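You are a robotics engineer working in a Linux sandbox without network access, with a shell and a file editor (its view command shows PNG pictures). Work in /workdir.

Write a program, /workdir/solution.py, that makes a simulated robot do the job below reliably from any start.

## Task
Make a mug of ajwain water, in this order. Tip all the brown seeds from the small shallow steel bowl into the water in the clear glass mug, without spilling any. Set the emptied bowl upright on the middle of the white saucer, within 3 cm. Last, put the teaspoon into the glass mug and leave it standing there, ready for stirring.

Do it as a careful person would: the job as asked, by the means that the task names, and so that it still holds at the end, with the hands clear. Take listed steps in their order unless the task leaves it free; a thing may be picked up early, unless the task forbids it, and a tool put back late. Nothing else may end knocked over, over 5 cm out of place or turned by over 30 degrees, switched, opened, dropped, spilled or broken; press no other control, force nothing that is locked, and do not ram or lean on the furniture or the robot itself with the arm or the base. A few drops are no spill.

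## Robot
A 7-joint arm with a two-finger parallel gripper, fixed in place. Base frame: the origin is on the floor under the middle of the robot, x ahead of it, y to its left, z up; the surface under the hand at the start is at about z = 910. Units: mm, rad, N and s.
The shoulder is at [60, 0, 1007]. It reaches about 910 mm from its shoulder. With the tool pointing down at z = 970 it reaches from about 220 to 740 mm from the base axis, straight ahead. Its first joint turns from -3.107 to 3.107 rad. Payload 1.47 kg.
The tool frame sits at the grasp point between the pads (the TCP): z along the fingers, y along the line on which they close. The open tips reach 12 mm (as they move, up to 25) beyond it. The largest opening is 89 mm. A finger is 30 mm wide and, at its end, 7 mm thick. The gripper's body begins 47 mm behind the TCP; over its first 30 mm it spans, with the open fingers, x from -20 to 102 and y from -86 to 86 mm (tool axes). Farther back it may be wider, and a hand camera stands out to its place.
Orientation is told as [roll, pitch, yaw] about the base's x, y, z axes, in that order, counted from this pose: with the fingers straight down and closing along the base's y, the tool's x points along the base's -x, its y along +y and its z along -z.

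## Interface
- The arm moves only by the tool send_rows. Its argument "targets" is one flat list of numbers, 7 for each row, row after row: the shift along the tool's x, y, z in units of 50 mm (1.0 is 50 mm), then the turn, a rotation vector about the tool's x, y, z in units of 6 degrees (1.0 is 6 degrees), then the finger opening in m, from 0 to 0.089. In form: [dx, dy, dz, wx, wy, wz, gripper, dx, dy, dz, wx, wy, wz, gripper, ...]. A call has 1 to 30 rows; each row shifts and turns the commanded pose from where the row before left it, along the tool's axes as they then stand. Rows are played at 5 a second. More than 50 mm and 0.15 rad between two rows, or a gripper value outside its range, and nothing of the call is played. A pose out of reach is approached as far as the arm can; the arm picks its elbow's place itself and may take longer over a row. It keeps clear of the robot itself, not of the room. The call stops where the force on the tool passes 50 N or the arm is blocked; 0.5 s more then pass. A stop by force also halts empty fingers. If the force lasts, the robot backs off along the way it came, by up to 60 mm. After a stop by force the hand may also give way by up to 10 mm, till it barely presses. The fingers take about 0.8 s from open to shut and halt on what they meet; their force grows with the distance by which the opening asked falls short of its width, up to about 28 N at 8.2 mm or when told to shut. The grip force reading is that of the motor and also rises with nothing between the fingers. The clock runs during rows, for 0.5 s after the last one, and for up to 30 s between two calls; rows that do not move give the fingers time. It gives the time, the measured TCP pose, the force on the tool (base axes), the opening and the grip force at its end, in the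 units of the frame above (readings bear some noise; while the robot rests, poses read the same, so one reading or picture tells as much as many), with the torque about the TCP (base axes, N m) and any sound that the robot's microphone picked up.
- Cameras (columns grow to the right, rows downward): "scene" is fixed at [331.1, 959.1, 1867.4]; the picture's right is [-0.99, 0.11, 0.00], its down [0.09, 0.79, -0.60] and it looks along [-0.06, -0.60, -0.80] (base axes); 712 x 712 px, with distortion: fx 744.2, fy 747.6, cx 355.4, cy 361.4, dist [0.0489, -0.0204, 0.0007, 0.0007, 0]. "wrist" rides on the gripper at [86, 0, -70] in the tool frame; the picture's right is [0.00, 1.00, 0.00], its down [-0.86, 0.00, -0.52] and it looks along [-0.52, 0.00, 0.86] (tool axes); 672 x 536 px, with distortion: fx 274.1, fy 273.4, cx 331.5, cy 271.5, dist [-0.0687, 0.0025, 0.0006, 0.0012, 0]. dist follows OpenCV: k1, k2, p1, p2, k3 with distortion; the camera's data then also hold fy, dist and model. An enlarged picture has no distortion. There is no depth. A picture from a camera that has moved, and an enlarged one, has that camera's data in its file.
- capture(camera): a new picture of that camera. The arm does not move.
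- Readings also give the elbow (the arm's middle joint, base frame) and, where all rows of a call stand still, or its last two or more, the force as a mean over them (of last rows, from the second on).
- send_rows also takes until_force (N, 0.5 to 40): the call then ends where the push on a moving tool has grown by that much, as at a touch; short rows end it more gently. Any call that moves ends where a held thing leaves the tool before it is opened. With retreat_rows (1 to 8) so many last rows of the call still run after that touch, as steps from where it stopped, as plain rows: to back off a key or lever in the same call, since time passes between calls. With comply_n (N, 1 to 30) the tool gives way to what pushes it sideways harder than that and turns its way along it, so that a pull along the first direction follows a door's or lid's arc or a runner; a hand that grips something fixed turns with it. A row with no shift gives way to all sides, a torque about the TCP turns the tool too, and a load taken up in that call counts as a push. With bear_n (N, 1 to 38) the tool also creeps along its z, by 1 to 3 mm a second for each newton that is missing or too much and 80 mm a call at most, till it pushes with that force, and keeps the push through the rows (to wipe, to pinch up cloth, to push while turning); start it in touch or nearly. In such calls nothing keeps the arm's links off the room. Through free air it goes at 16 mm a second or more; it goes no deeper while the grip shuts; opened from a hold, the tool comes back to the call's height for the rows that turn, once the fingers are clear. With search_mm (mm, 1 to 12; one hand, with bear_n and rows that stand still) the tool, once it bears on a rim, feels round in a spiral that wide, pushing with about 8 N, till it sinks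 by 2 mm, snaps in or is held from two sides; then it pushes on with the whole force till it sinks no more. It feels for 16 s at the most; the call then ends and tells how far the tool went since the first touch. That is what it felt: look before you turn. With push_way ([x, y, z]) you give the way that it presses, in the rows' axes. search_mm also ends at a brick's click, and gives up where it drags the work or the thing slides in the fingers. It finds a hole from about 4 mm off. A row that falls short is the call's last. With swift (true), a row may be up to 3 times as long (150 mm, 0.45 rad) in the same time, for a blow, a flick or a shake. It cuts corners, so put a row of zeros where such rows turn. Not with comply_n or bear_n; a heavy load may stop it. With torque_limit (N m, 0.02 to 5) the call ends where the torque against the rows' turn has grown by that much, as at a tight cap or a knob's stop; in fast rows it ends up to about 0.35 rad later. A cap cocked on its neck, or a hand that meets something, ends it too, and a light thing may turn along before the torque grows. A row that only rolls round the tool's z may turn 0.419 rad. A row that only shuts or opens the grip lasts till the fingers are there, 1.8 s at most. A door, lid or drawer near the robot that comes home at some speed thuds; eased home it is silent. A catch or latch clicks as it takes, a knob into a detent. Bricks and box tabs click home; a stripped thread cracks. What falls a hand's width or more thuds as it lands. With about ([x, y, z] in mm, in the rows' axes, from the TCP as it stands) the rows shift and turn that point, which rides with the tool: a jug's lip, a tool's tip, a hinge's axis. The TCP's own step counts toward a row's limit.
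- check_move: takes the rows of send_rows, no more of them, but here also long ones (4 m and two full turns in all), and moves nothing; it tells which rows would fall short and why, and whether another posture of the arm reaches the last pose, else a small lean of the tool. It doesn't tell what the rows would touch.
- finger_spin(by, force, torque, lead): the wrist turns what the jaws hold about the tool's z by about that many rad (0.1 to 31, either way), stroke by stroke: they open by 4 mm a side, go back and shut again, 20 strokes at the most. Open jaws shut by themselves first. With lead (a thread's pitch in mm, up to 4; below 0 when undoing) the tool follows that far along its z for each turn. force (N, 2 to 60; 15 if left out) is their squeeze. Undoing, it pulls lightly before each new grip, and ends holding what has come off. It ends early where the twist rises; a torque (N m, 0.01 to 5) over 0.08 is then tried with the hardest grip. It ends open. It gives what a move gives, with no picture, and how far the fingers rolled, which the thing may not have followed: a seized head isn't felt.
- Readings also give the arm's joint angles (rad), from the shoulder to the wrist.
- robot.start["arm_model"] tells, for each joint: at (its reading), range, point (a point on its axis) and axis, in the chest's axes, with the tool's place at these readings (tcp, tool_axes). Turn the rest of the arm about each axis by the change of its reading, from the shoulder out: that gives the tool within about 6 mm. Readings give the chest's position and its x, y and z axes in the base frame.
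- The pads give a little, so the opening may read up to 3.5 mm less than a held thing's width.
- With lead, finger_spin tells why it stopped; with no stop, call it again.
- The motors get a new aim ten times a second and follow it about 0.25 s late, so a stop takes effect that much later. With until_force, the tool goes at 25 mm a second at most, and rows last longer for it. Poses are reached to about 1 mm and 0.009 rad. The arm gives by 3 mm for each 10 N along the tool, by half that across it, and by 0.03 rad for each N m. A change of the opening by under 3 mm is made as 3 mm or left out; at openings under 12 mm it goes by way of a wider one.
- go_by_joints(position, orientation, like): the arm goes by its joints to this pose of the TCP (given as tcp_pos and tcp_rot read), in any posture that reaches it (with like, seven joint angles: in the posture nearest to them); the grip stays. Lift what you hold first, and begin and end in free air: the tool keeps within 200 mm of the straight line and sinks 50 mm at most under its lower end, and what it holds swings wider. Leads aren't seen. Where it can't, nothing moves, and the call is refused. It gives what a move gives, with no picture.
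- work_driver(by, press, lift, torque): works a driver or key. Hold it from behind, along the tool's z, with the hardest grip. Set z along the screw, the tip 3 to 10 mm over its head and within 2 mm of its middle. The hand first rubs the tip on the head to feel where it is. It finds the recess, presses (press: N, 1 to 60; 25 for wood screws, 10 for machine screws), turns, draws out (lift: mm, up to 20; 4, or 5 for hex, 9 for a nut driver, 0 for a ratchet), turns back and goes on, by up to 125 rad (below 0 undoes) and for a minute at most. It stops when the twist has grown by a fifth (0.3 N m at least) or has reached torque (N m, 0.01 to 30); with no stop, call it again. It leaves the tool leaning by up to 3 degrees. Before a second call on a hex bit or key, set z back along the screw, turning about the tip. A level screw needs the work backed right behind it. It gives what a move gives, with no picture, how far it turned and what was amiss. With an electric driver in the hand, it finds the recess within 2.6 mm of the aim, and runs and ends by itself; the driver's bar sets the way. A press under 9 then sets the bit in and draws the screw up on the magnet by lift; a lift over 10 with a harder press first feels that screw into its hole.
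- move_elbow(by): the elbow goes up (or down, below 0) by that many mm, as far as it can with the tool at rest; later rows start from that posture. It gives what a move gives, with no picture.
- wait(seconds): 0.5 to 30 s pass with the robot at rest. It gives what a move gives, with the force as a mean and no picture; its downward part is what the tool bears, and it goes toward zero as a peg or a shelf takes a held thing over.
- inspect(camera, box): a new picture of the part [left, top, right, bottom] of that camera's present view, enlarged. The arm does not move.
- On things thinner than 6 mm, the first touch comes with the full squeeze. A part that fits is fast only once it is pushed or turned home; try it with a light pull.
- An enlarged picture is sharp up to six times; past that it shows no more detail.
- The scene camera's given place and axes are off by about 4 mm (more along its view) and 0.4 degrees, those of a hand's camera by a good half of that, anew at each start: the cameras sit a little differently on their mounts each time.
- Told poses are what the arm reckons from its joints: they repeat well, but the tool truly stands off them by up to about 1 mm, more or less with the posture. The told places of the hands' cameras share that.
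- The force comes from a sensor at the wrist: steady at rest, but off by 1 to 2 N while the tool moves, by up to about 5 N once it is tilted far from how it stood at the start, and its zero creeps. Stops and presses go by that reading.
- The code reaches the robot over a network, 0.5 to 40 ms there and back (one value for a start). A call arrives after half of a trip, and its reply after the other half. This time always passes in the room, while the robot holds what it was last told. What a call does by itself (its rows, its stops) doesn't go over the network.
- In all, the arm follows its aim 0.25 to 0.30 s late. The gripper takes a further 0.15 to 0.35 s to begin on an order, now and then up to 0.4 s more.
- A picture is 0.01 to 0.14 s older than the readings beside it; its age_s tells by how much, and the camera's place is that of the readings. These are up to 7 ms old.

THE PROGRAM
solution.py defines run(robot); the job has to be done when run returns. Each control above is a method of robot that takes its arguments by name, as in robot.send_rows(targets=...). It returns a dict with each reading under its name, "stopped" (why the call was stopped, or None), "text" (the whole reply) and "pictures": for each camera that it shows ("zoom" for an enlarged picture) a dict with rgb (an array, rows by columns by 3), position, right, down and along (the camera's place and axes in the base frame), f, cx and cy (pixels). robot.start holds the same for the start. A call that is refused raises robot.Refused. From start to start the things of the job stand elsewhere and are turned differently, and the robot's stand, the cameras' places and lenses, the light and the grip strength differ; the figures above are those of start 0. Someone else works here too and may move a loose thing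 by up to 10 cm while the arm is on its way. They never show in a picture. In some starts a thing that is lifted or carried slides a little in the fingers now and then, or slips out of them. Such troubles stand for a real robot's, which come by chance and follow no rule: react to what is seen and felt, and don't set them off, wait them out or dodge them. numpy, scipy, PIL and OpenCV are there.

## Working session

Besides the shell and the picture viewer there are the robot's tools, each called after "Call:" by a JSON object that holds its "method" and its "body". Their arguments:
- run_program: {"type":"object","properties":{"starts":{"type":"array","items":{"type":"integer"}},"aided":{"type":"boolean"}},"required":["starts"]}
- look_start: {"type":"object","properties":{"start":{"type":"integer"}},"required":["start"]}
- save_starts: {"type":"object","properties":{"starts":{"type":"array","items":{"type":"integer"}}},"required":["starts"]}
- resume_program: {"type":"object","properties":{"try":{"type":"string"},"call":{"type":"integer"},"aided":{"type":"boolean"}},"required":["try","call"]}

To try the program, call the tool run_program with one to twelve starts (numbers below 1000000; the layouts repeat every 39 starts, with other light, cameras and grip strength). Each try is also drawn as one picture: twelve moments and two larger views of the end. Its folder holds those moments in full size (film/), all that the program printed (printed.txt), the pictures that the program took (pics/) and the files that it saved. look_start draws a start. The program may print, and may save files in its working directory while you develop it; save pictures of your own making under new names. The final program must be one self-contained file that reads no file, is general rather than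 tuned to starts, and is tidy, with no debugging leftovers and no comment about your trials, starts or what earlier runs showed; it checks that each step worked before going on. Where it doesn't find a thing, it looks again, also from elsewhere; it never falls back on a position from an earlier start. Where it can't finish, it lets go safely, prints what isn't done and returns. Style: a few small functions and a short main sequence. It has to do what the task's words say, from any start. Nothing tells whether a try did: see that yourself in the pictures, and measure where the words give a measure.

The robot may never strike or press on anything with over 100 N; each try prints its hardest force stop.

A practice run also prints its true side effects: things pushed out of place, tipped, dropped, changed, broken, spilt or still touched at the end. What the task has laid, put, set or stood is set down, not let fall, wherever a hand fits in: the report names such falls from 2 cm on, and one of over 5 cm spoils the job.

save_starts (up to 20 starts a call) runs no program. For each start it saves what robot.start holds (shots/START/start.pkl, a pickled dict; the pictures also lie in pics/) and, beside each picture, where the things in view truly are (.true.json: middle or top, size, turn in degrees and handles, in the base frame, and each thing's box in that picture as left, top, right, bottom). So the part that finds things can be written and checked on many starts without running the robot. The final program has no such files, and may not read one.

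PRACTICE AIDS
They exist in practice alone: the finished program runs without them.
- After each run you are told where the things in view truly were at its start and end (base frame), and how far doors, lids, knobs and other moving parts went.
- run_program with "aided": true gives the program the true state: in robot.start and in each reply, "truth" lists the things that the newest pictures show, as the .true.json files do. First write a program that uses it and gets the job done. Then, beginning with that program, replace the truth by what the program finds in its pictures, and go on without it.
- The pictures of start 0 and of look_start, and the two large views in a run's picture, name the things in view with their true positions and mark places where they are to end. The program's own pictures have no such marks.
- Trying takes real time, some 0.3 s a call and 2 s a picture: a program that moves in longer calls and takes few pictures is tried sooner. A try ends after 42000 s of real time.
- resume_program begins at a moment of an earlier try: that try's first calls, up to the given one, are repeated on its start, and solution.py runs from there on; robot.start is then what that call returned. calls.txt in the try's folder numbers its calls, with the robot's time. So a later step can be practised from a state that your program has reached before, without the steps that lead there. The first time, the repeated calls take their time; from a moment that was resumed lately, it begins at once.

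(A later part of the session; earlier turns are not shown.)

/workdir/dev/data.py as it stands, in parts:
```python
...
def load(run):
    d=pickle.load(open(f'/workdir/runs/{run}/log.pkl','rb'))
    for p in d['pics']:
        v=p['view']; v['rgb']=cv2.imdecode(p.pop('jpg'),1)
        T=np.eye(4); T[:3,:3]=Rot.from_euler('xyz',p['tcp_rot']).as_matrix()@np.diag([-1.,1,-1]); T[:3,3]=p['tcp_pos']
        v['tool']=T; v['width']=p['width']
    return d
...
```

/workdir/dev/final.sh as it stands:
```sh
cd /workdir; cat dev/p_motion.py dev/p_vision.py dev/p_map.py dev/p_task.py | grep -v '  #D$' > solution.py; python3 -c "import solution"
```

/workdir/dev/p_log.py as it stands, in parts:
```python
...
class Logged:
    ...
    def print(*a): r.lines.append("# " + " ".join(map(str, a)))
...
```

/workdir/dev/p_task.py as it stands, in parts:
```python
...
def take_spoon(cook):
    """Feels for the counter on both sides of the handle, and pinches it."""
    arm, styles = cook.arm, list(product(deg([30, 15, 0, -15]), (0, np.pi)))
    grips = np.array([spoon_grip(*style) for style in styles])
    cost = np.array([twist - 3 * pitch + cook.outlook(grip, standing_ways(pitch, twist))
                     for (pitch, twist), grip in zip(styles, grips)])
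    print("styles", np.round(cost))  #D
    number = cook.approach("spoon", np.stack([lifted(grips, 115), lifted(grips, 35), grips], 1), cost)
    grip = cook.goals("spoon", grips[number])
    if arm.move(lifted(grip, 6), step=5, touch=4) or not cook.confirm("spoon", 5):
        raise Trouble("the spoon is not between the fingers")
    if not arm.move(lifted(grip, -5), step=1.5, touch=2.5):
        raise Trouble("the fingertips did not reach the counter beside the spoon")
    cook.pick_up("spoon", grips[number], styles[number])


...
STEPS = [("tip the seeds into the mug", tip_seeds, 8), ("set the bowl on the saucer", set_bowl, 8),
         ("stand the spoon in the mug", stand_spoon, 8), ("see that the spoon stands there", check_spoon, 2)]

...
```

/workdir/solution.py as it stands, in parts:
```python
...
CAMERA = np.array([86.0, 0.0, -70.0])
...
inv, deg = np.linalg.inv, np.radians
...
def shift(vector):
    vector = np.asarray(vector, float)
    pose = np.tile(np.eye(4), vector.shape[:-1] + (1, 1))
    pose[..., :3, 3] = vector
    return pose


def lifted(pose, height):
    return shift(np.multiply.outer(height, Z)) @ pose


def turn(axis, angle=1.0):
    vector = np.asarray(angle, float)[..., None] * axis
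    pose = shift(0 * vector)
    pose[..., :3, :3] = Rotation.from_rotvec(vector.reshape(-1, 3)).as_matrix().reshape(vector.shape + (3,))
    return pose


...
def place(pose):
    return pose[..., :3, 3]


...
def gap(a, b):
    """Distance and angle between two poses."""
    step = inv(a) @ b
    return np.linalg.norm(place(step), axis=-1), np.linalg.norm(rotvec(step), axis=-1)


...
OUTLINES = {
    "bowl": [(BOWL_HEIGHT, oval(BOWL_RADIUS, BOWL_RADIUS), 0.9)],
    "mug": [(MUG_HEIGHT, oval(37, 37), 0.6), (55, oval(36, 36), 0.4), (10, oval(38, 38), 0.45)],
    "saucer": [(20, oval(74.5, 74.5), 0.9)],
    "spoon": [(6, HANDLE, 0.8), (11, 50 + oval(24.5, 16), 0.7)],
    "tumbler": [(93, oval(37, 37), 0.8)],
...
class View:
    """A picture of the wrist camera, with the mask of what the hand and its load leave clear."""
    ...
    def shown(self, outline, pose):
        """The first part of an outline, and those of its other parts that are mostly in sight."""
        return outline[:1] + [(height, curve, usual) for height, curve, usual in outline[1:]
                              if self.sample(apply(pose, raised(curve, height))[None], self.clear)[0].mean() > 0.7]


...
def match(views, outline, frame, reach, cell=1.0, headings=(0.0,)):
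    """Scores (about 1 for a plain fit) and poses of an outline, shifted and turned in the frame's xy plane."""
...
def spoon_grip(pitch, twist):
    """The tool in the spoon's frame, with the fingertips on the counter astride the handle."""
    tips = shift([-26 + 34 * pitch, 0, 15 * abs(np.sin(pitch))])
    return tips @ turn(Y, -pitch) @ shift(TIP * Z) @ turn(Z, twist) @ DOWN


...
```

Call:
{"method": "run_program", "body": {"starts": [2028,2029,2030,2031,2032,2033,2034,2035,2036,2038,2039,2040]}}

```text
start 2028: the program ran to its end; ended at 436 s after 259 calls; force stops 0; side effects: none; picture: runs/039_start2028/film.png
truly, at the start (base frame, mm): seed bowl middle [455.0, 294.0, 929.0], turned 157.0 degrees; glass mug middle [265.0, 366.0, 955.0], turned 163.0 degrees; saucer middle [145.0, 677.0, 920.0], turned -132.0 degrees; teaspoon middle [617.0, 48.0, 918.0], turned -163.0 degrees
truly, at the end (base frame, mm): seed bowl middle [145.0, 676.0, 936.0], turned -177.0 degrees; glass mug middle [265.0, 366.0, 955.0], turned 163.0 degrees; saucer middle [145.0, 677.0, 920.0], turned -132.0 degrees; teaspoon middle [267.0, 370.0, 978.0], turned -27.0 degrees; glass mug top [279.0, 361.0, 919.0], turned 163.0 degrees
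truly, parts that move: kettle switch turns from 0 (shut) to 14 (open) degrees: 0 at the start, 0 to 0 on the way, 0 at the end; kitchen scale tare button slides from 0 (shut) to 2 (open) mm: -0 at the start, -0 to -0 on the way, -0 at the end; narrow unit drawer slides from 0 (shut) to 475 (open) mm: 0 at the start, 0 to 0 on the way, 0 at the end; induction plate heat dial turns from 210 (shut) to 0 (open) degrees: 210 at the start, 210 to 210 on the way, 210 at the end
Trouble while trying to stand the spoon in the mug: it slipped out of the fingers.
Trouble while trying to stand the spoon in the mug: it slipped out of the fingers.
Trouble while trying to stand the spoon in the mug: it slipped out of the fingers.
The ajwain water is ready for stirring.

start 2029: the program ran to its end; ended at 162 s after 99 calls; force stops 0; side effects: none; picture: runs/039_start2029/film.png
truly, at the start (base frame, mm): seed bowl middle [546.0, 550.0, 929.0], turned 162.0 degrees; glass mug middle [300.0, 315.0, 955.0], turned 107.0 degrees; saucer middle [129.0, 492.0, 920.0], turned 134.0 degrees; teaspoon middle [465.0, 290.0, 918.0], turned 140.0 degrees; glass mug top [305.0, 301.0, 919.0], turned 107.0 degrees
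truly, at the end (base frame, mm): seed bowl middle [126.0, 491.0, 936.0], turned 176.0 degrees; glass mug middle [300.0, 315.0, 955.0], turned 107.0 degrees; saucer middle [129.0, 492.0, 920.0], turned 134.0 degrees; teaspoon middle [292.0, 309.0, 978.0], turned -44.0 degrees; glass mug top [305.0, 301.0, 919.0], turned 107.0 degrees
truly, parts that move: kettle switch turns from 0 (shut) to 14 (open) degrees: 0 at the start, 0 to 0 on the way, 0 at the end; kettle lid turns from 0 (shut) to 82 (open) degrees: -0 at the start, -0 to -0 on the way, -0 at the end; grinder dial turns from 0 (shut) to 144 (open) degrees: 0 at the start, 0 to 0 on the way, 0 at the end; grinder rotor turns from 0 (shut) to 360 (open) degrees: 0 at the start, 0 to 0 on the way, 0 at the end; kitchen scale tare button slides from 0 (shut) to 2 (open) mm: -0 at the start, -0 to -0 on the way, -0 at the end
The ajwain water is ready for stirring.

start 2030: the program ran to its end; ended at 168 s after 100 calls; force stops 0; side effects: none; picture: runs/039_start2030/film.png
truly, at the start (base frame, mm): seed bowl middle [662.0, 439.0, 929.0], turned 37.0 degrees; glass mug middle [248.0, 501.0, 955.0], turned 85.0 degrees; saucer middle [37.0, 634.0, 920.0], turned 27.0 degrees; teaspoon middle [471.0, 78.0, 918.0], turned 92.0 degrees; glass mug top [247.0, 486.0, 919.0], turned 85.0 degrees
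truly, at the end (base frame, mm): seed bowl middle [34.0, 631.0, 936.0], turned 69.0 degrees; glass mug middle [248.0, 501.0, 955.0], turned 85.0 degrees; saucer middle [37.0, 634.0, 920.0], turned 27.0 degrees; teaspoon middle [259.0, 495.0, 978.0], turned -137.0 degrees; steel tumbler middle [226.0, 721.0, 957.0], turned -45.0 degrees
truly, parts that move: kettle switch turns from 0 (shut) to 14 (open) degrees: 0 at the start, 0 to 0 on the way, 0 at the end; grinder dial turns from 0 (shut) to 144 (open) degrees: 0 at the start, 0 to 0 on the way, 0 at the end; kitchen scale tare button slides from 0 (shut) to 2 (open) mm: -0 at the start, -0 to -0 on the way, -0 at the end; kettle lid turns from 0 (shut) to 82 (open) degrees: -0 at the start, -0 to -0 on the way, -0 at the end
The ajwain water is ready for stirring.

start 2031: the program ran to its end; ended at 244 s after 148 calls; force stops 0; side effects: none; picture: runs/039_start2031/film.png
truly, at the start (base frame, mm): seed bowl middle [332.0, 193.0, 929.0], turned -5.0 degrees; glass mug middle [449.0, 472.0, 955.0], turned -126.0 degrees; saucer middle [126.0, 559.0, 920.0], turned -45.0 degrees; teaspoon middle [568.0, 144.0, 918.0], turned -7.0 degrees; glass mug top [457.0, 485.0, 919.0], turned -126.0 degrees
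truly, at the end (base frame, mm): seed bowl middle [125.0, 559.0, 936.0], turned -7.0 degrees; glass mug middle [449.0, 472.0, 955.0], turned -126.0 degrees; saucer middle [126.0, 559.0, 920.0], turned -45.0 degrees; teaspoon middle [459.0, 499.0, 978.0], turned -100.0 degrees; glass mug top [457.0, 485.0, 919.0], turned -126.0 degrees; steel tumbler middle [226.0, 651.0, 957.0], turned -45.0 degrees; grinder jar lid middle [397.0, 776.0, 1172.0], turned 160.0 degrees; grinder dial middle [368.0, 695.0, 982.0], turned to 0.0 degrees (shut 0.0, open 144.0); kettle lid middle [565.0, 687.0, 1105.0], turned to -0.0 degrees (shut 0.0, open 82.0); kettle switch middle [524.0, 598.0, 948.0], turned to 0.0 degrees (shut 0.0, open 14.0); grinder jar middle [375.0, 784.0, 1109.0], turned 160.0 degrees
truly, parts that move: kettle switch turns from 0 (shut) to 14 (open) degrees: 0 at the start, 0 to 0 on the way, 0 at the end; grinder dial turns from 0 (shut) to 144 (open) degrees: 0 at the start, 0 to 0 on the way, 0 at the end; kettle lid turns from 0 (shut) to 82 (open) degrees: -0 at the start, -0 to -0 on the way, -0 at the end; kitchen scale tare button slides from 0 (shut) to 2 (open) mm: -0 at the start, -0 to -0 on the way, -0 at the end
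Trouble while trying to stand the spoon in the mug: it slipped out of the fingers.
The ajwain water is ready for stirring.

start 2032: the program ran to its end; ended at 167 s after 99 calls; force stops 0; side effects: none; picture: runs/039_start2032/film.png
truly, at the start (base frame, mm): seed bowl middle [552.0, 469.0, 929.0], turned 104.0 degrees; glass mug middle [314.0, 555.0, 955.0], turned 77.0 degrees; saucer middle [-1.0, 521.0, 920.0], turned -172.0 degrees; teaspoon middle [362.0, 156.0, 918.0], turned -141.0 degrees; glass mug top [311.0, 540.0, 919.0], turned 77.0 degrees
truly, at the end (base frame, mm): seed bowl middle [-4.0, 520.0, 936.0], turned 139.0 degrees; glass mug middle [314.0, 555.0, 955.0], turned 77.0 degrees; saucer middle [-1.0, 521.0, 920.0], turned -172.0 degrees; teaspoon middle [303.0, 554.0, 978.0], turned -73.0 degrees; glass mug top [311.0, 540.0, 919.0], turned 77.0 degrees; steel tumbler middle [155.0, 721.0, 957.0], turned -45.0 degrees
truly, parts that move: kettle switch turns from 0 (shut) to 14 (open) degrees: 0 at the start, 0 to 0 on the way, 0 at the end; kettle lid turns from 0 (shut) to 82 (open) degrees: -0 at the start, -0 to -0 on the way, -0 at the end; grinder dial turns from 0 (shut) to 144 (open) degrees: 0 at the start, 0 to 0 on the way, 0 at the end; kitchen scale tare button slides from 0 (shut) to 2 (open) mm: -0 at the start, -0 to -0 on the way, -0 at the end
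The ajwain water is ready for stirring.

start 2033: the program ran to its end; ended at 161 s after 99 calls; force stops 0; side effects: none; picture: runs/039_start2033/film.png
truly, at the start (base frame, mm): seed bowl middle [525.0, 234.0, 929.0], turned 82.0 degrees; glass mug middle [461.0, 404.0, 955.0], turned -165.0 degrees; saucer middle [146.0, 526.0, 920.0], turned -56.0 degrees; teaspoon middle [668.0, -8.0, 918.0], turned 98.0 degrees
truly, at the end (base frame, mm): seed bowl middle [147.0, 525.0, 936.0], turned -144.0 degrees; glass mug middle [461.0, 404.0, 955.0], turned -165.0 degrees; saucer middle [146.0, 526.0, 920.0], turned -56.0 degrees; teaspoon middle [491.0, 408.0, 978.0], turned 179.0 degrees
truly, parts that move: kettle switch turns from 0 (shut) to 14 (open) degrees: 0 at the start, 0 to 0 on the way, 0 at the end; kettle lid turns from 0 (shut) to 82 (open) degrees: -0 at the start, -0 to -0 on the way, -0 at the end; induction plate heat dial turns from 210 (shut) to 0 (open) degrees: 210 at the start, 210 to 210 on the way, 210 at the end
The ajwain water is ready for stirring.

start 2034: the program ran to its end; ended at 154 s after 99 calls; force stops 0; side effects: none; picture: runs/039_start2034/film.png
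truly, at the start (base frame, mm): seed bowl middle [617.0, 276.0, 929.0], turned -14.0 degrees; glass mug middle [365.0, 343.0, 955.0], turned 50.0 degrees; saucer middle [173.0, 313.0, 920.0], turned -141.0 degrees; teaspoon middle [667.0, -36.0, 918.0], turned -32.0 degrees
truly, at the end (base frame, mm): seed bowl middle [172.0, 312.0, 936.0], turned -44.0 degrees; glass mug middle [365.0, 343.0, 955.0], turned 50.0 degrees; saucer middle [173.0, 313.0, 920.0], turned -141.0 degrees; teaspoon middle [346.0, 342.0, 978.0], turned -45.0 degrees; glass mug top [356.0, 332.0, 919.0], turned 50.0 degrees
truly, parts that move: kettle switch turns from 0 (shut) to 14 (open) degrees: 0 at the start, 0 to 0 on the way, 0 at the end; kitchen scale tare button slides from 0 (shut) to 2 (open) mm: -0 at the start, -0 to -0 on the way, -0 at the end; induction plate heat dial turns from 210 (shut) to 0 (open) degrees: 210 at the start, 210 to 210 on the way, 210 at the end; grinder dial turns from 0 (shut) to 144 (open) degrees: 0 at the start, 0 to 0 on the way, 0 at the end; kettle lid turns from 0 (shut) to 82 (open) degrees: -0 at the start, -0 to -0 on the way, -0 at the end
The ajwain water is ready for stirring.

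start 2035: the program ran to its end; ended at 157 s after 99 calls; force stops 0; side effects: none; picture: runs/039_start2035/film.png
truly, at the start (base frame, mm): seed bowl middle [406.0, 384.0, 929.0], turned -2.0 degrees; glass mug middle [288.0, 284.0, 955.0], turned -115.0 degrees; saucer middle [19.0, 527.0, 920.0], turned 48.0 degrees; teaspoon middle [629.0, 166.0, 918.0], turned -85.0 degrees
truly, at the end (base frame, mm): seed bowl middle [18.0, 525.0, 936.0], turned 93.0 degrees; glass mug middle [288.0, 284.0, 955.0], turned -115.0 degrees; saucer middle [19.0, 527.0, 920.0], turned 48.0 degrees; teaspoon middle [282.0, 306.0, 978.0], turned -32.0 degrees; glass mug top [295.0, 298.0, 919.0], turned -115.0 degrees
truly, parts that move: kettle switch turns from 0 (shut) to 14 (open) degrees: 0 at the start, 0 to 0 on the way, 0 at the end; grinder dial turns from 0 (shut) to 144 (open) degrees: 0 at the start, 0 to 0 on the way, 0 at the end; induction plate heat dial turns from 210 (shut) to 0 (open) degrees: 210 at the start, 210 to 210 on the way, 210 at the end
The ajwain water is ready for stirring.

start 2036: the program ran to its end; ended at 157 s after 99 calls; force stops 0; side effects: none; picture: runs/039_start2036/film.png
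truly, at the start (base frame, mm): seed bowl middle [534.0, 386.0, 929.0], turned 84.0 degrees; glass mug middle [380.0, 229.0, 955.0], turned -177.0 degrees; saucer middle [25.0, 566.0, 920.0], turned 165.0 degrees; teaspoon middle [702.0, 38.0, 918.0], turned 35.0 degrees; glass mug top [394.0, 229.0, 919.0], turned -177.0 degrees
truly, at the end (base frame, mm): seed bowl middle [21.0, 563.0, 936.0], turned 145.0 degrees; glass mug middle [380.0, 229.0, 955.0], turned -177.0 degrees; saucer middle [25.0, 566.0, 920.0], turned 165.0 degrees; teaspoon middle [381.0, 236.0, 978.0], turned -31.0 degrees; glass mug top [394.0, 229.0, 919.0], turned -177.0 degrees
truly, parts that move: kettle switch turns from 0 (shut) to 14 (open) degrees: 0 at the start, 0 to 0 on the way, 0 at the end; kettle lid turns from 0 (shut) to 82 (open) degrees: -0 at the start, -0 to -0 on the way, -0 at the end; grinder dial turns from 0 (shut) to 144 (open) degrees: 0 at the start, 0 to 0 on the way, 0 at the end; kitchen scale tare button slides from 0 (shut) to 2 (open) mm: -0 at the start, -0 to -0 on the way, -0 at the end; top drawer slides from 0 (shut) to 475 (open) mm: 0 at the start, 0 to 0 on the way, 0 at the end; induction plate heat dial turns from 210 (shut) to 0 (open) degrees: 210 at the start, 210 to 210 on the way, 210 at the end
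The ajwain water is ready for stirring.

start 2038: the program ran to its end; ended at 153 s after 99 calls; force stops 0; side effects: none; picture: runs/039_start2038/film.png
truly, at the start (base frame, mm): seed bowl middle [612.0, 417.0, 929.0], turned -177.0 degrees; glass mug middle [292.0, 331.0, 955.0], turned 79.0 degrees; saucer middle [126.0, 508.0, 920.0], turned 149.0 degrees; teaspoon middle [631.0, 261.0, 918.0], turned 47.0 degrees; glass mug top [289.0, 316.0, 919.0], turned 79.0 degrees
truly, at the end (base frame, mm): seed bowl middle [124.0, 507.0, 936.0], turned -148.0 degrees; glass mug middle [292.0, 331.0, 955.0], turned 79.0 degrees; saucer middle [126.0, 508.0, 920.0], turned 149.0 degrees; teaspoon middle [274.0, 318.0, 978.0], turned -4.0 degrees; glass mug top [289.0, 316.0, 919.0], turned 79.0 degrees
truly, parts that move: kettle switch turns from 0 (shut) to 14 (open) degrees: 0 at the start, 0 to 0 on the way, 0 at the end; grinder dial turns from 0 (shut) to 144 (open) degrees: 0 at the start, 0 to 0 on the way, 0 at the end; kitchen scale tare button slides from 0 (shut) to 2 (open) mm: -0 at the start, -0 to -0 on the way, -0 at the end
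The ajwain water is ready for stirring.

start 2039: the program ran to its end; ended at 723 s after 409 calls; force stops 0; side effects: none; picture: runs/039_start2039/film.png
truly, at the start (base frame, mm): seed bowl middle [358.0, 539.0, 929.0], turned 100.0 degrees; glass mug middle [418.0, 233.0, 955.0], turned 167.0 degrees; saucer middle [83.0, 482.0, 920.0], turned 130.0 degrees; teaspoon middle [508.0, 328.0, 918.0], turned -19.0 degrees
truly, at the end (base frame, mm): seed bowl middle [82.0, 480.0, 936.0], turned 68.0 degrees; glass mug middle [418.0, 233.0, 955.0], turned 167.0 degrees; saucer middle [83.0, 482.0, 920.0], turned 130.0 degrees; teaspoon middle [422.0, 241.0, 979.0], turned -33.0 degrees; glass mug top [433.0, 229.0, 919.0], turned 167.0 degrees
truly, parts that move: kettle switch turns from 0 (shut) to 14 (open) degrees: 0 at the start, 0 to 0 on the way, 0 at the end; grinder dial turns from 0 (shut) to 144 (open) degrees: 0 at the start, 0 to 0 on the way, 0 at the end; kettle lid turns from 0 (shut) to 82 (open) degrees: -0 at the start, -0 to -0 on the way, -0 at the end; kitchen scale tare button slides from 0 (shut) to 2 (open) mm: -0 at the start, -0 to -0 on the way, -0 at the end
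Trouble while trying to stand the spoon in the mug: the spoon is not between the fingers.
Trouble while trying to stand the spoon in the mug: it slipped out of the fingers.
Trouble while trying to stand the spoon in the mug: the spoon is not between the fingers.
Trouble while trying to stand the spoon in the mug: the spoon is not between the fingers.
Trouble while trying to stand the spoon in the mug: the spoon is not between the fingers.
Trouble while trying to stand the spoon in the mug: the spoon is not between the fingers.
Trouble while trying to stand the spoon in the mug: the spoon is not between the fingers.
The ajwain water is ready for stirring.

start 2040: the program ran to its end; ended at 165 s after 100 calls; force stops 0; side effects: none; picture: runs/039_start2040/film.png
truly, at the start (base frame, mm): seed bowl middle [408.0, 203.0, 929.0], turned 80.0 degrees; glass mug middle [389.0, 574.0, 955.0], turned -82.0 degrees; saucer middle [252.0, 446.0, 920.0], turned 60.0 degrees; teaspoon middle [337.0, 266.0, 918.0], turned -136.0 degrees; glass mug top [387.0, 589.0, 919.0], turned -82.0 degrees
truly, at the end (base frame, mm): seed bowl middle [252.0, 446.0, 936.0], turned 96.0 degrees; glass mug middle [389.0, 574.0, 955.0], turned -82.0 degrees; saucer middle [252.0, 446.0, 920.0], turned 60.0 degrees; teaspoon middle [401.0, 592.0, 978.0], turned -164.0 degrees; glass mug top [387.0, 589.0, 919.0], turned -82.0 degrees; steel tumbler middle [226.0, 721.0, 957.0], turned -45.0 degrees; grinder jar lid middle [397.0, 846.0, 1172.0], turned 160.0 degrees; grinder dial middle [368.0, 766.0, 982.0], turned to 0.0 degrees (shut 0.0, open 144.0); grinder jar middle [375.0, 855.0, 1109.0], turned 160.0 degrees
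truly, parts that move: kettle switch turns from 0 (shut) to 14 (open) degrees: 0 at the start, 0 to 0 on the way, 0 at the end; grinder dial turns from 0 (shut) to 144 (open) degrees: 0 at the start, 0 to 0 on the way, 0 at the end; kettle lid turns from 0 (shut) to 82 (open) degrees: -0 at the start, -0 to -0 on the way, -0 at the end; kitchen scale tare button slides from 0 (shut) to 2 (open) mm: -0 at the start, -0 to -0 on the way, -0 at the end
The ajwain water is ready for stirring.
```

```bash
cd /workdir; cmp solution.py dev/final_v3.py && echo same; grep -n capture runs/039_start2039/calls.txt | awk '{print $1}' | cut -d: -f1 | tr '\n' ' '; echo; ls runs/039_start2039/pics | grep png | tr '\n' ' ' | cut -c1-2500
```

```text
same
4 6 8 10 12 14 16 18 20 22 24 26 28 30 34 37 42 45 48 54 57 60 67 68 71 74 77 85 87 89 91 93 95 97 99 101 103 105 107 109 111 115 118 121 132 134 136 138 140 142 144 146 148 150 152 154 156 158 162 165 168 176 178 180 182 184 186 188 190 192 194 196 198 200 202 206 209 212 220 222 224 226 228 230 232 234 236 238 240 242 244 246 250 253 256 264 266 268 270 272 274 276 278 280 282 284 286 288 290 294 297 300 308 310 312 314 316 318 320 322 324 326 328 330 332 334 338 341 344 352 354 356 358 360 362 364 366 368 370 372 374 376 378 382 385 388 394 397 407 
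000_scene.png 000_wrist.png 005_wrist.png 007_wrist.png 009_wrist.png 012_wrist.png 014_wrist.png 016_wrist.png 019_wrist.png 021_wrist.png 023_wrist.png 026_wrist.png 028_wrist.png 030_wrist.png 033_wrist.png 035_wrist.png 042_wrist.png 045_wrist.png 051_wrist.png 055_wrist.png 058_wrist.png 066_wrist.png 070_wrist.png 073_wrist.png 081_wrist.png 082_wrist.png 087_wrist.png 090_wrist.png 093_wrist.png 103_wrist.png 105_wrist.png 107_wrist.png 110_wrist.png 112_wrist.png 114_wrist.png 116_wrist.png 119_wrist.png 121_wrist.png 123_wrist.png 125_wrist.png 127_wrist.png 130_wrist.png 132_wrist.png 137_wrist.png 140_wrist.png 143_wrist.png 156_wrist.png 158_wrist.png 160_wrist.png 163_wrist.png 165_wrist.png 167_wrist.png 169_wrist.png 171_wrist.png 173_wrist.png 176_wrist.png 178_wrist.png 180_wrist.png 182_wrist.png 184_wrist.png 190_wrist.png 193_wrist.png 196_wrist.png 205_wrist.png 207_wrist.png 209_wrist.png 211_wrist.png 214_wrist.png 216_wrist.png 218_wrist.png 220_wrist.png 222_wrist.png 224_wrist.png 226_wrist.png 228_wrist.png 231_wrist.png 233_wrist.png 238_wrist.png 241_wrist.png 244_wrist.png 253_wrist.png 255_wrist.png 257_wrist.png 259_wrist.png 261_wrist.png 263_wrist.png 265_wrist.png 267_wrist.png 269_wrist.png 272_wrist.png 274_wrist.png 276_wrist.png 278_wrist.png 280_wrist.png 285_wrist.png 288_wrist.png 291_wrist.png 300_wrist.png 302_wrist.png 304_wrist.png 306_wrist.png 308_wrist.png 310_wrist.png 312_wrist.png 314_wrist.png 316_wrist.png 318_wrist.png 320_wrist.png 322_wrist.png 325_wrist.png 327_wrist.png 332_wrist.png 335_wrist.png 338_wrist.png 346_wrist.png 348_wrist.png 351_wrist.png 353_wrist.png 355_wrist.png 357_wrist.png 359_wrist.png 361_wrist.png 363_wrist.png 365_wrist.png 367_wrist.png 369_wrist.png 371_wrist.png 373_wrist.png 378_wrist.png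 381_wrist.png 384_wrist.png 392_wrist.png 394_wrist.png 396_wrist.png 398_wrist.png 400_wrist.png 403_wrist.png 405_wrist.png 407_wrist.png 409_wrist.png 411_wrist.png 413_wrist.png 415_wrist.png 417_wrist.png 419_wrist.png 424_wrist.png 427_wrist.png 430_wrist.png 436_wrist.png 439_wrist.png 450_wrist.png 
```

View /workdir/runs/039_start2039/film.png

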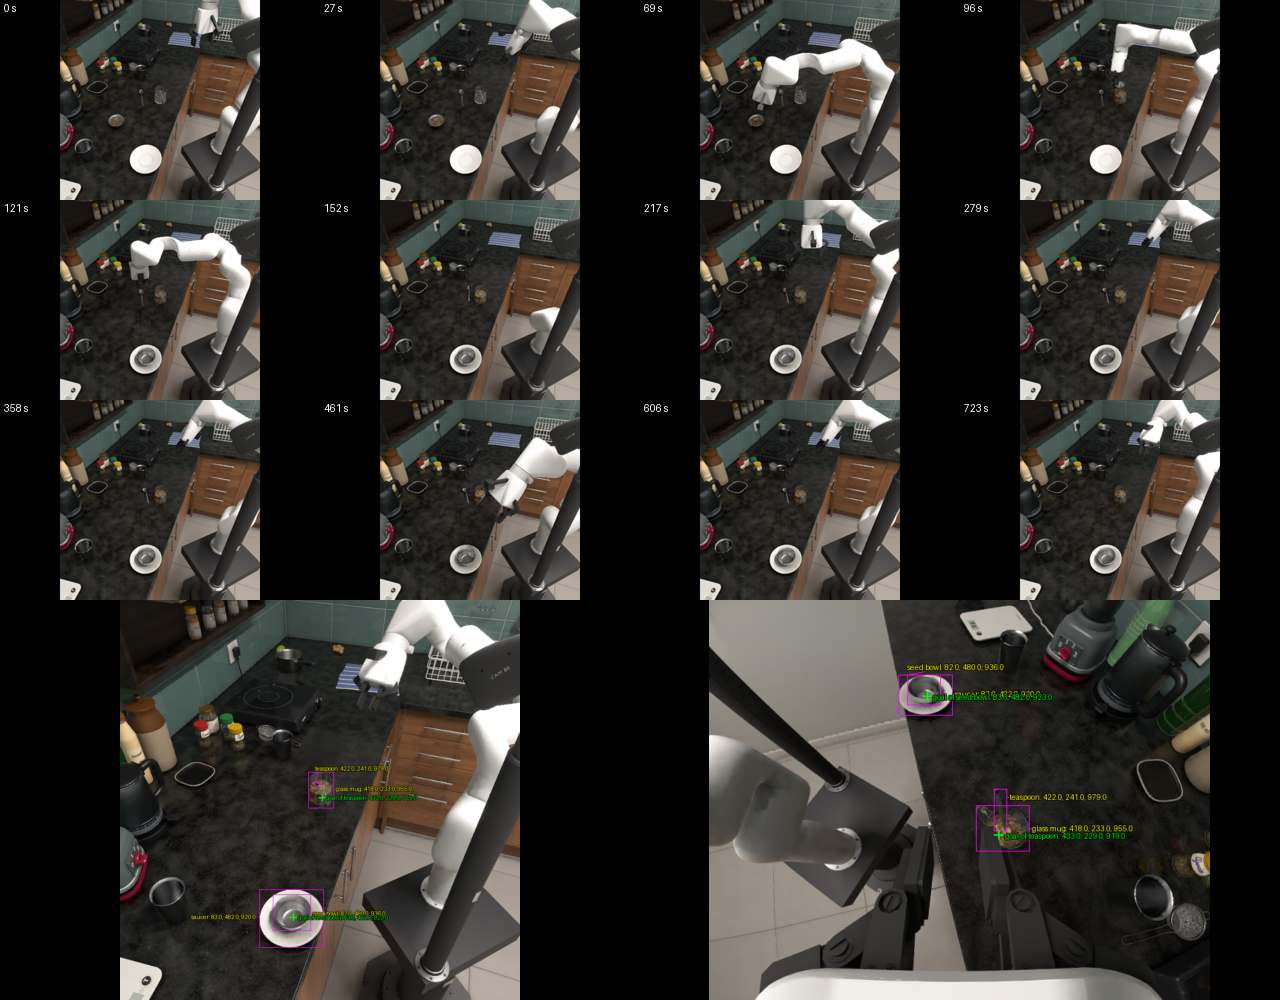

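```bash
cd /workdir; python3 - <<'E'
from PIL import Image, ImageDraw
N = ["090", "093", "143", "193", "196", "244", "338", "430"]
m = Image.new("RGB", (4*400, 2*450))
for i, n in enumerate(N):
    im = Image.open(f"runs/039_start2039/pics/{n}_wrist.png").crop((200, 130, 470, 434)).resize((400, 450), Image.LANCZOS).point(lambda v: 255*(v/255)**0.6)
    ImageDraw.Draw(im).text((4, 4), n, fill="red")
    m.paste(im, (i % 4 * 400, i // 4 * 450))
m.save("/tmp/m.png")
E
cat runs/039_start2039/pics/196_wrist.json | head -c 900
```

```text
{"position": [420.5, 312.6, 1034.2], "right": [0.2262, 0.9741, -0.0024], "down": [0.9356, -0.2166, 0.2788], "along": [0.271, -0.0654, -0.9603], "f": 274.1, "cx": 331.5, "cy": 271.5, "fy": 273.4, "dist": [-0.0687, 0.0025, 0.0006, 0.0012, 0], "model": "radial", "age_s": 0.024}
```

View /tmp/m.png

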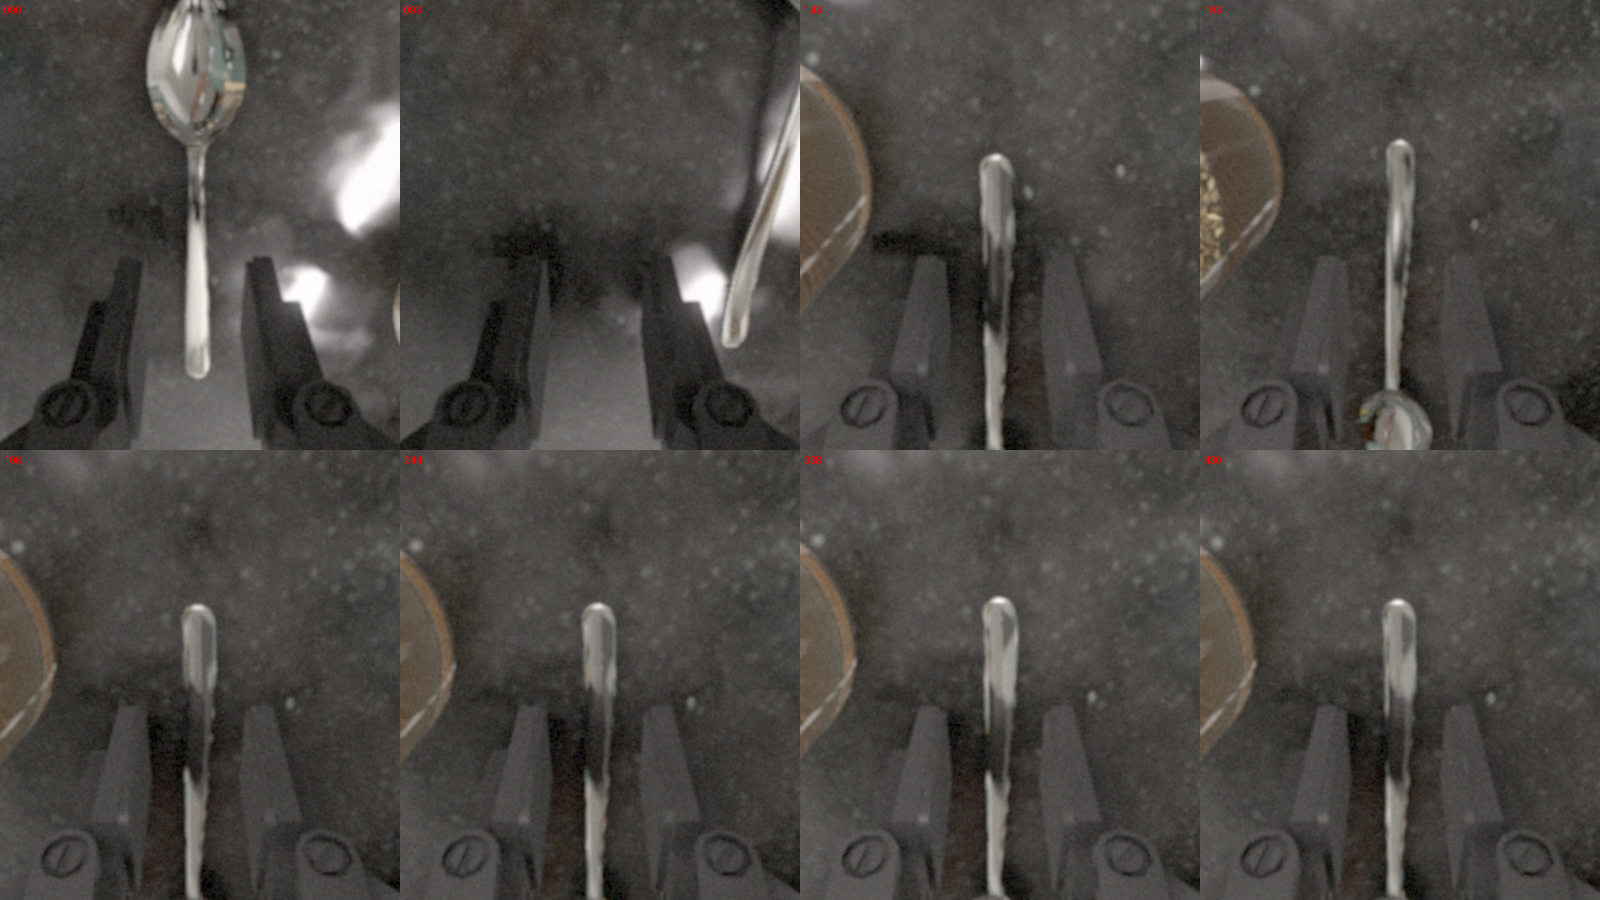

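```bash
cd /workdir; cat > /tmp/cf.py <<'E'
import json, sys, numpy as np
sys.path.insert(0, "/workdir")
from solution import *
from PIL import Image
C = shift(CAMERA); a = np.arctan2(0.52, 0.86); a = deg(31)
C[:3, :3] = np.transpose([[0, 1, 0], [-np.cos(a), 0, -np.sin(a)], [-np.sin(a), 0, np.cos(a)]])
for n in ["093", "143", "196", "244", "291", "338", "384", "430"]:
    p = json.load(open(f"runs/039_start2039/pics/{n}_wrist.json")); p["rgb"] = np.array(Image.open(f"runs/039_start2039/pics/{n}_wrist.png").convert("RGB"))
    told = shift(p["position"]); told[:3, :3] = np.transpose([p["right"], p["down"], p["along"]])
    tool = told @ inv(C)
    best = min(((gap(f, shift(place(f) * [1, 1, 0] + 910 * Z) @ turn(Z, np.arctan2(f[1, 0], f[0, 0])))[1], pitch, f) for pitch in deg([30, 15, 0, -15]) for f in [lifted(tool, -6) @ inv(spoon_grip(pitch, 0 if n == "093" else np.pi))]), key=lambda x: x[0])
    f = best[2]; last = shift(place(f) * [1, 1, 0] + 910 * Z) @ turn(Z, np.arctan2(f[1, 0], f[0, 0]))
    view = View(p, tool, 28.2, np.eye(4))
    o = view.shown(OUTLINES["spoon"], last)
    out = []
    for reach in (7, 12):
        s, pose = match([view], o, last, reach, 1.0, deg(np.arange(-6, 7, 1.5)))[0]
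        out.append((round(float(s), 2), np.round(place(inv(last) @ pose)[:2]).tolist()))
    print(n, np.degrees(best[1]).round(), place(f).round(), len(o), out)
E
python3 /tmp/cf.py; grep -h "confirm spoon" runs/0{17,18,27,36}_*/log.txt 2>/dev/null | awk '{print $4, $NF}' | sort -n | head -20 | tr '\n' ';'
```

```text
093 15.0 [509. 328. 909.] 2 [(0.08, [-5.0, 5.0]), (0.16, [10.0, 12.0])]
143 -15.0 [525. 267. 910.] 1 [(1.1, [-4.0, -0.0]), (1.1, [-4.0, -0.0])]
196 -15.0 [512. 291. 911.] 1 [(1.01, [-5.0, 1.0]), (1.01, [-5.0, 1.0])]
244 -15.0 [513. 291. 910.] 1 [(1.05, [-5.0, 1.0]), (1.05, [-5.0, 1.0])]
291 -15.0 [513. 291. 910.] 1 [(1.08, [-6.0, -1.0]), (1.08, [-6.0, -1.0])]
338 -15.0 [514. 290. 910.] 1 [(1.1, [-6.0, 0.0]), (1.1, [-6.0, 0.0])]
384 -15.0 [513. 290. 910.] 1 [(1.04, [-6.0, 1.0]), (1.04, [-6.0, 1.0])]
430 -15.0 [513. 290. 911.] 1 [(1.09, [-6.0, -0.0]), (1.09, [-6.0, -0.0])]
0.18 12.4;0.21 6.1;0.34 11.3;0.41 12.0;0.74 1.4;0.74 4.5;0.77 1.4;0.78 3.6;0.79 2.2;0.85 1.4;0.85 2.0;0.86 2.8;0.87 0.0;0.87 2.2;0.92 1.4;0.93 2.0;0.94 1.4;0.95 2.8;0.95 3.2;0.96 1.0;
```

```bash
cd /workdir; sed -i 's/not cook.confirm("spoon", 5)/not cook.confirm("spoon")/; s/stand_spoon, 8), ("see/stand_spoon, 10), ("see/' dev/p_task.py; sh dev/final.sh; cp solution.py dev/final_v4.py; diff dev/final_v3.py solution.py; awk 'length>120' solution.py
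```

```text
769c769
<     if arm.move(lifted(grip, 6), step=5, touch=4) or not cook.confirm("spoon", 5):
---
>     if arm.move(lifted(grip, 6), step=5, touch=4) or not cook.confirm("spoon"):
825c825
<          ("stand the spoon in the mug", stand_spoon, 8), ("see that the spoon stands there", check_spoon, 2)]
---
>          ("stand the spoon in the mug", stand_spoon, 10), ("see that the spoon stands there", check_spoon, 2)]
```

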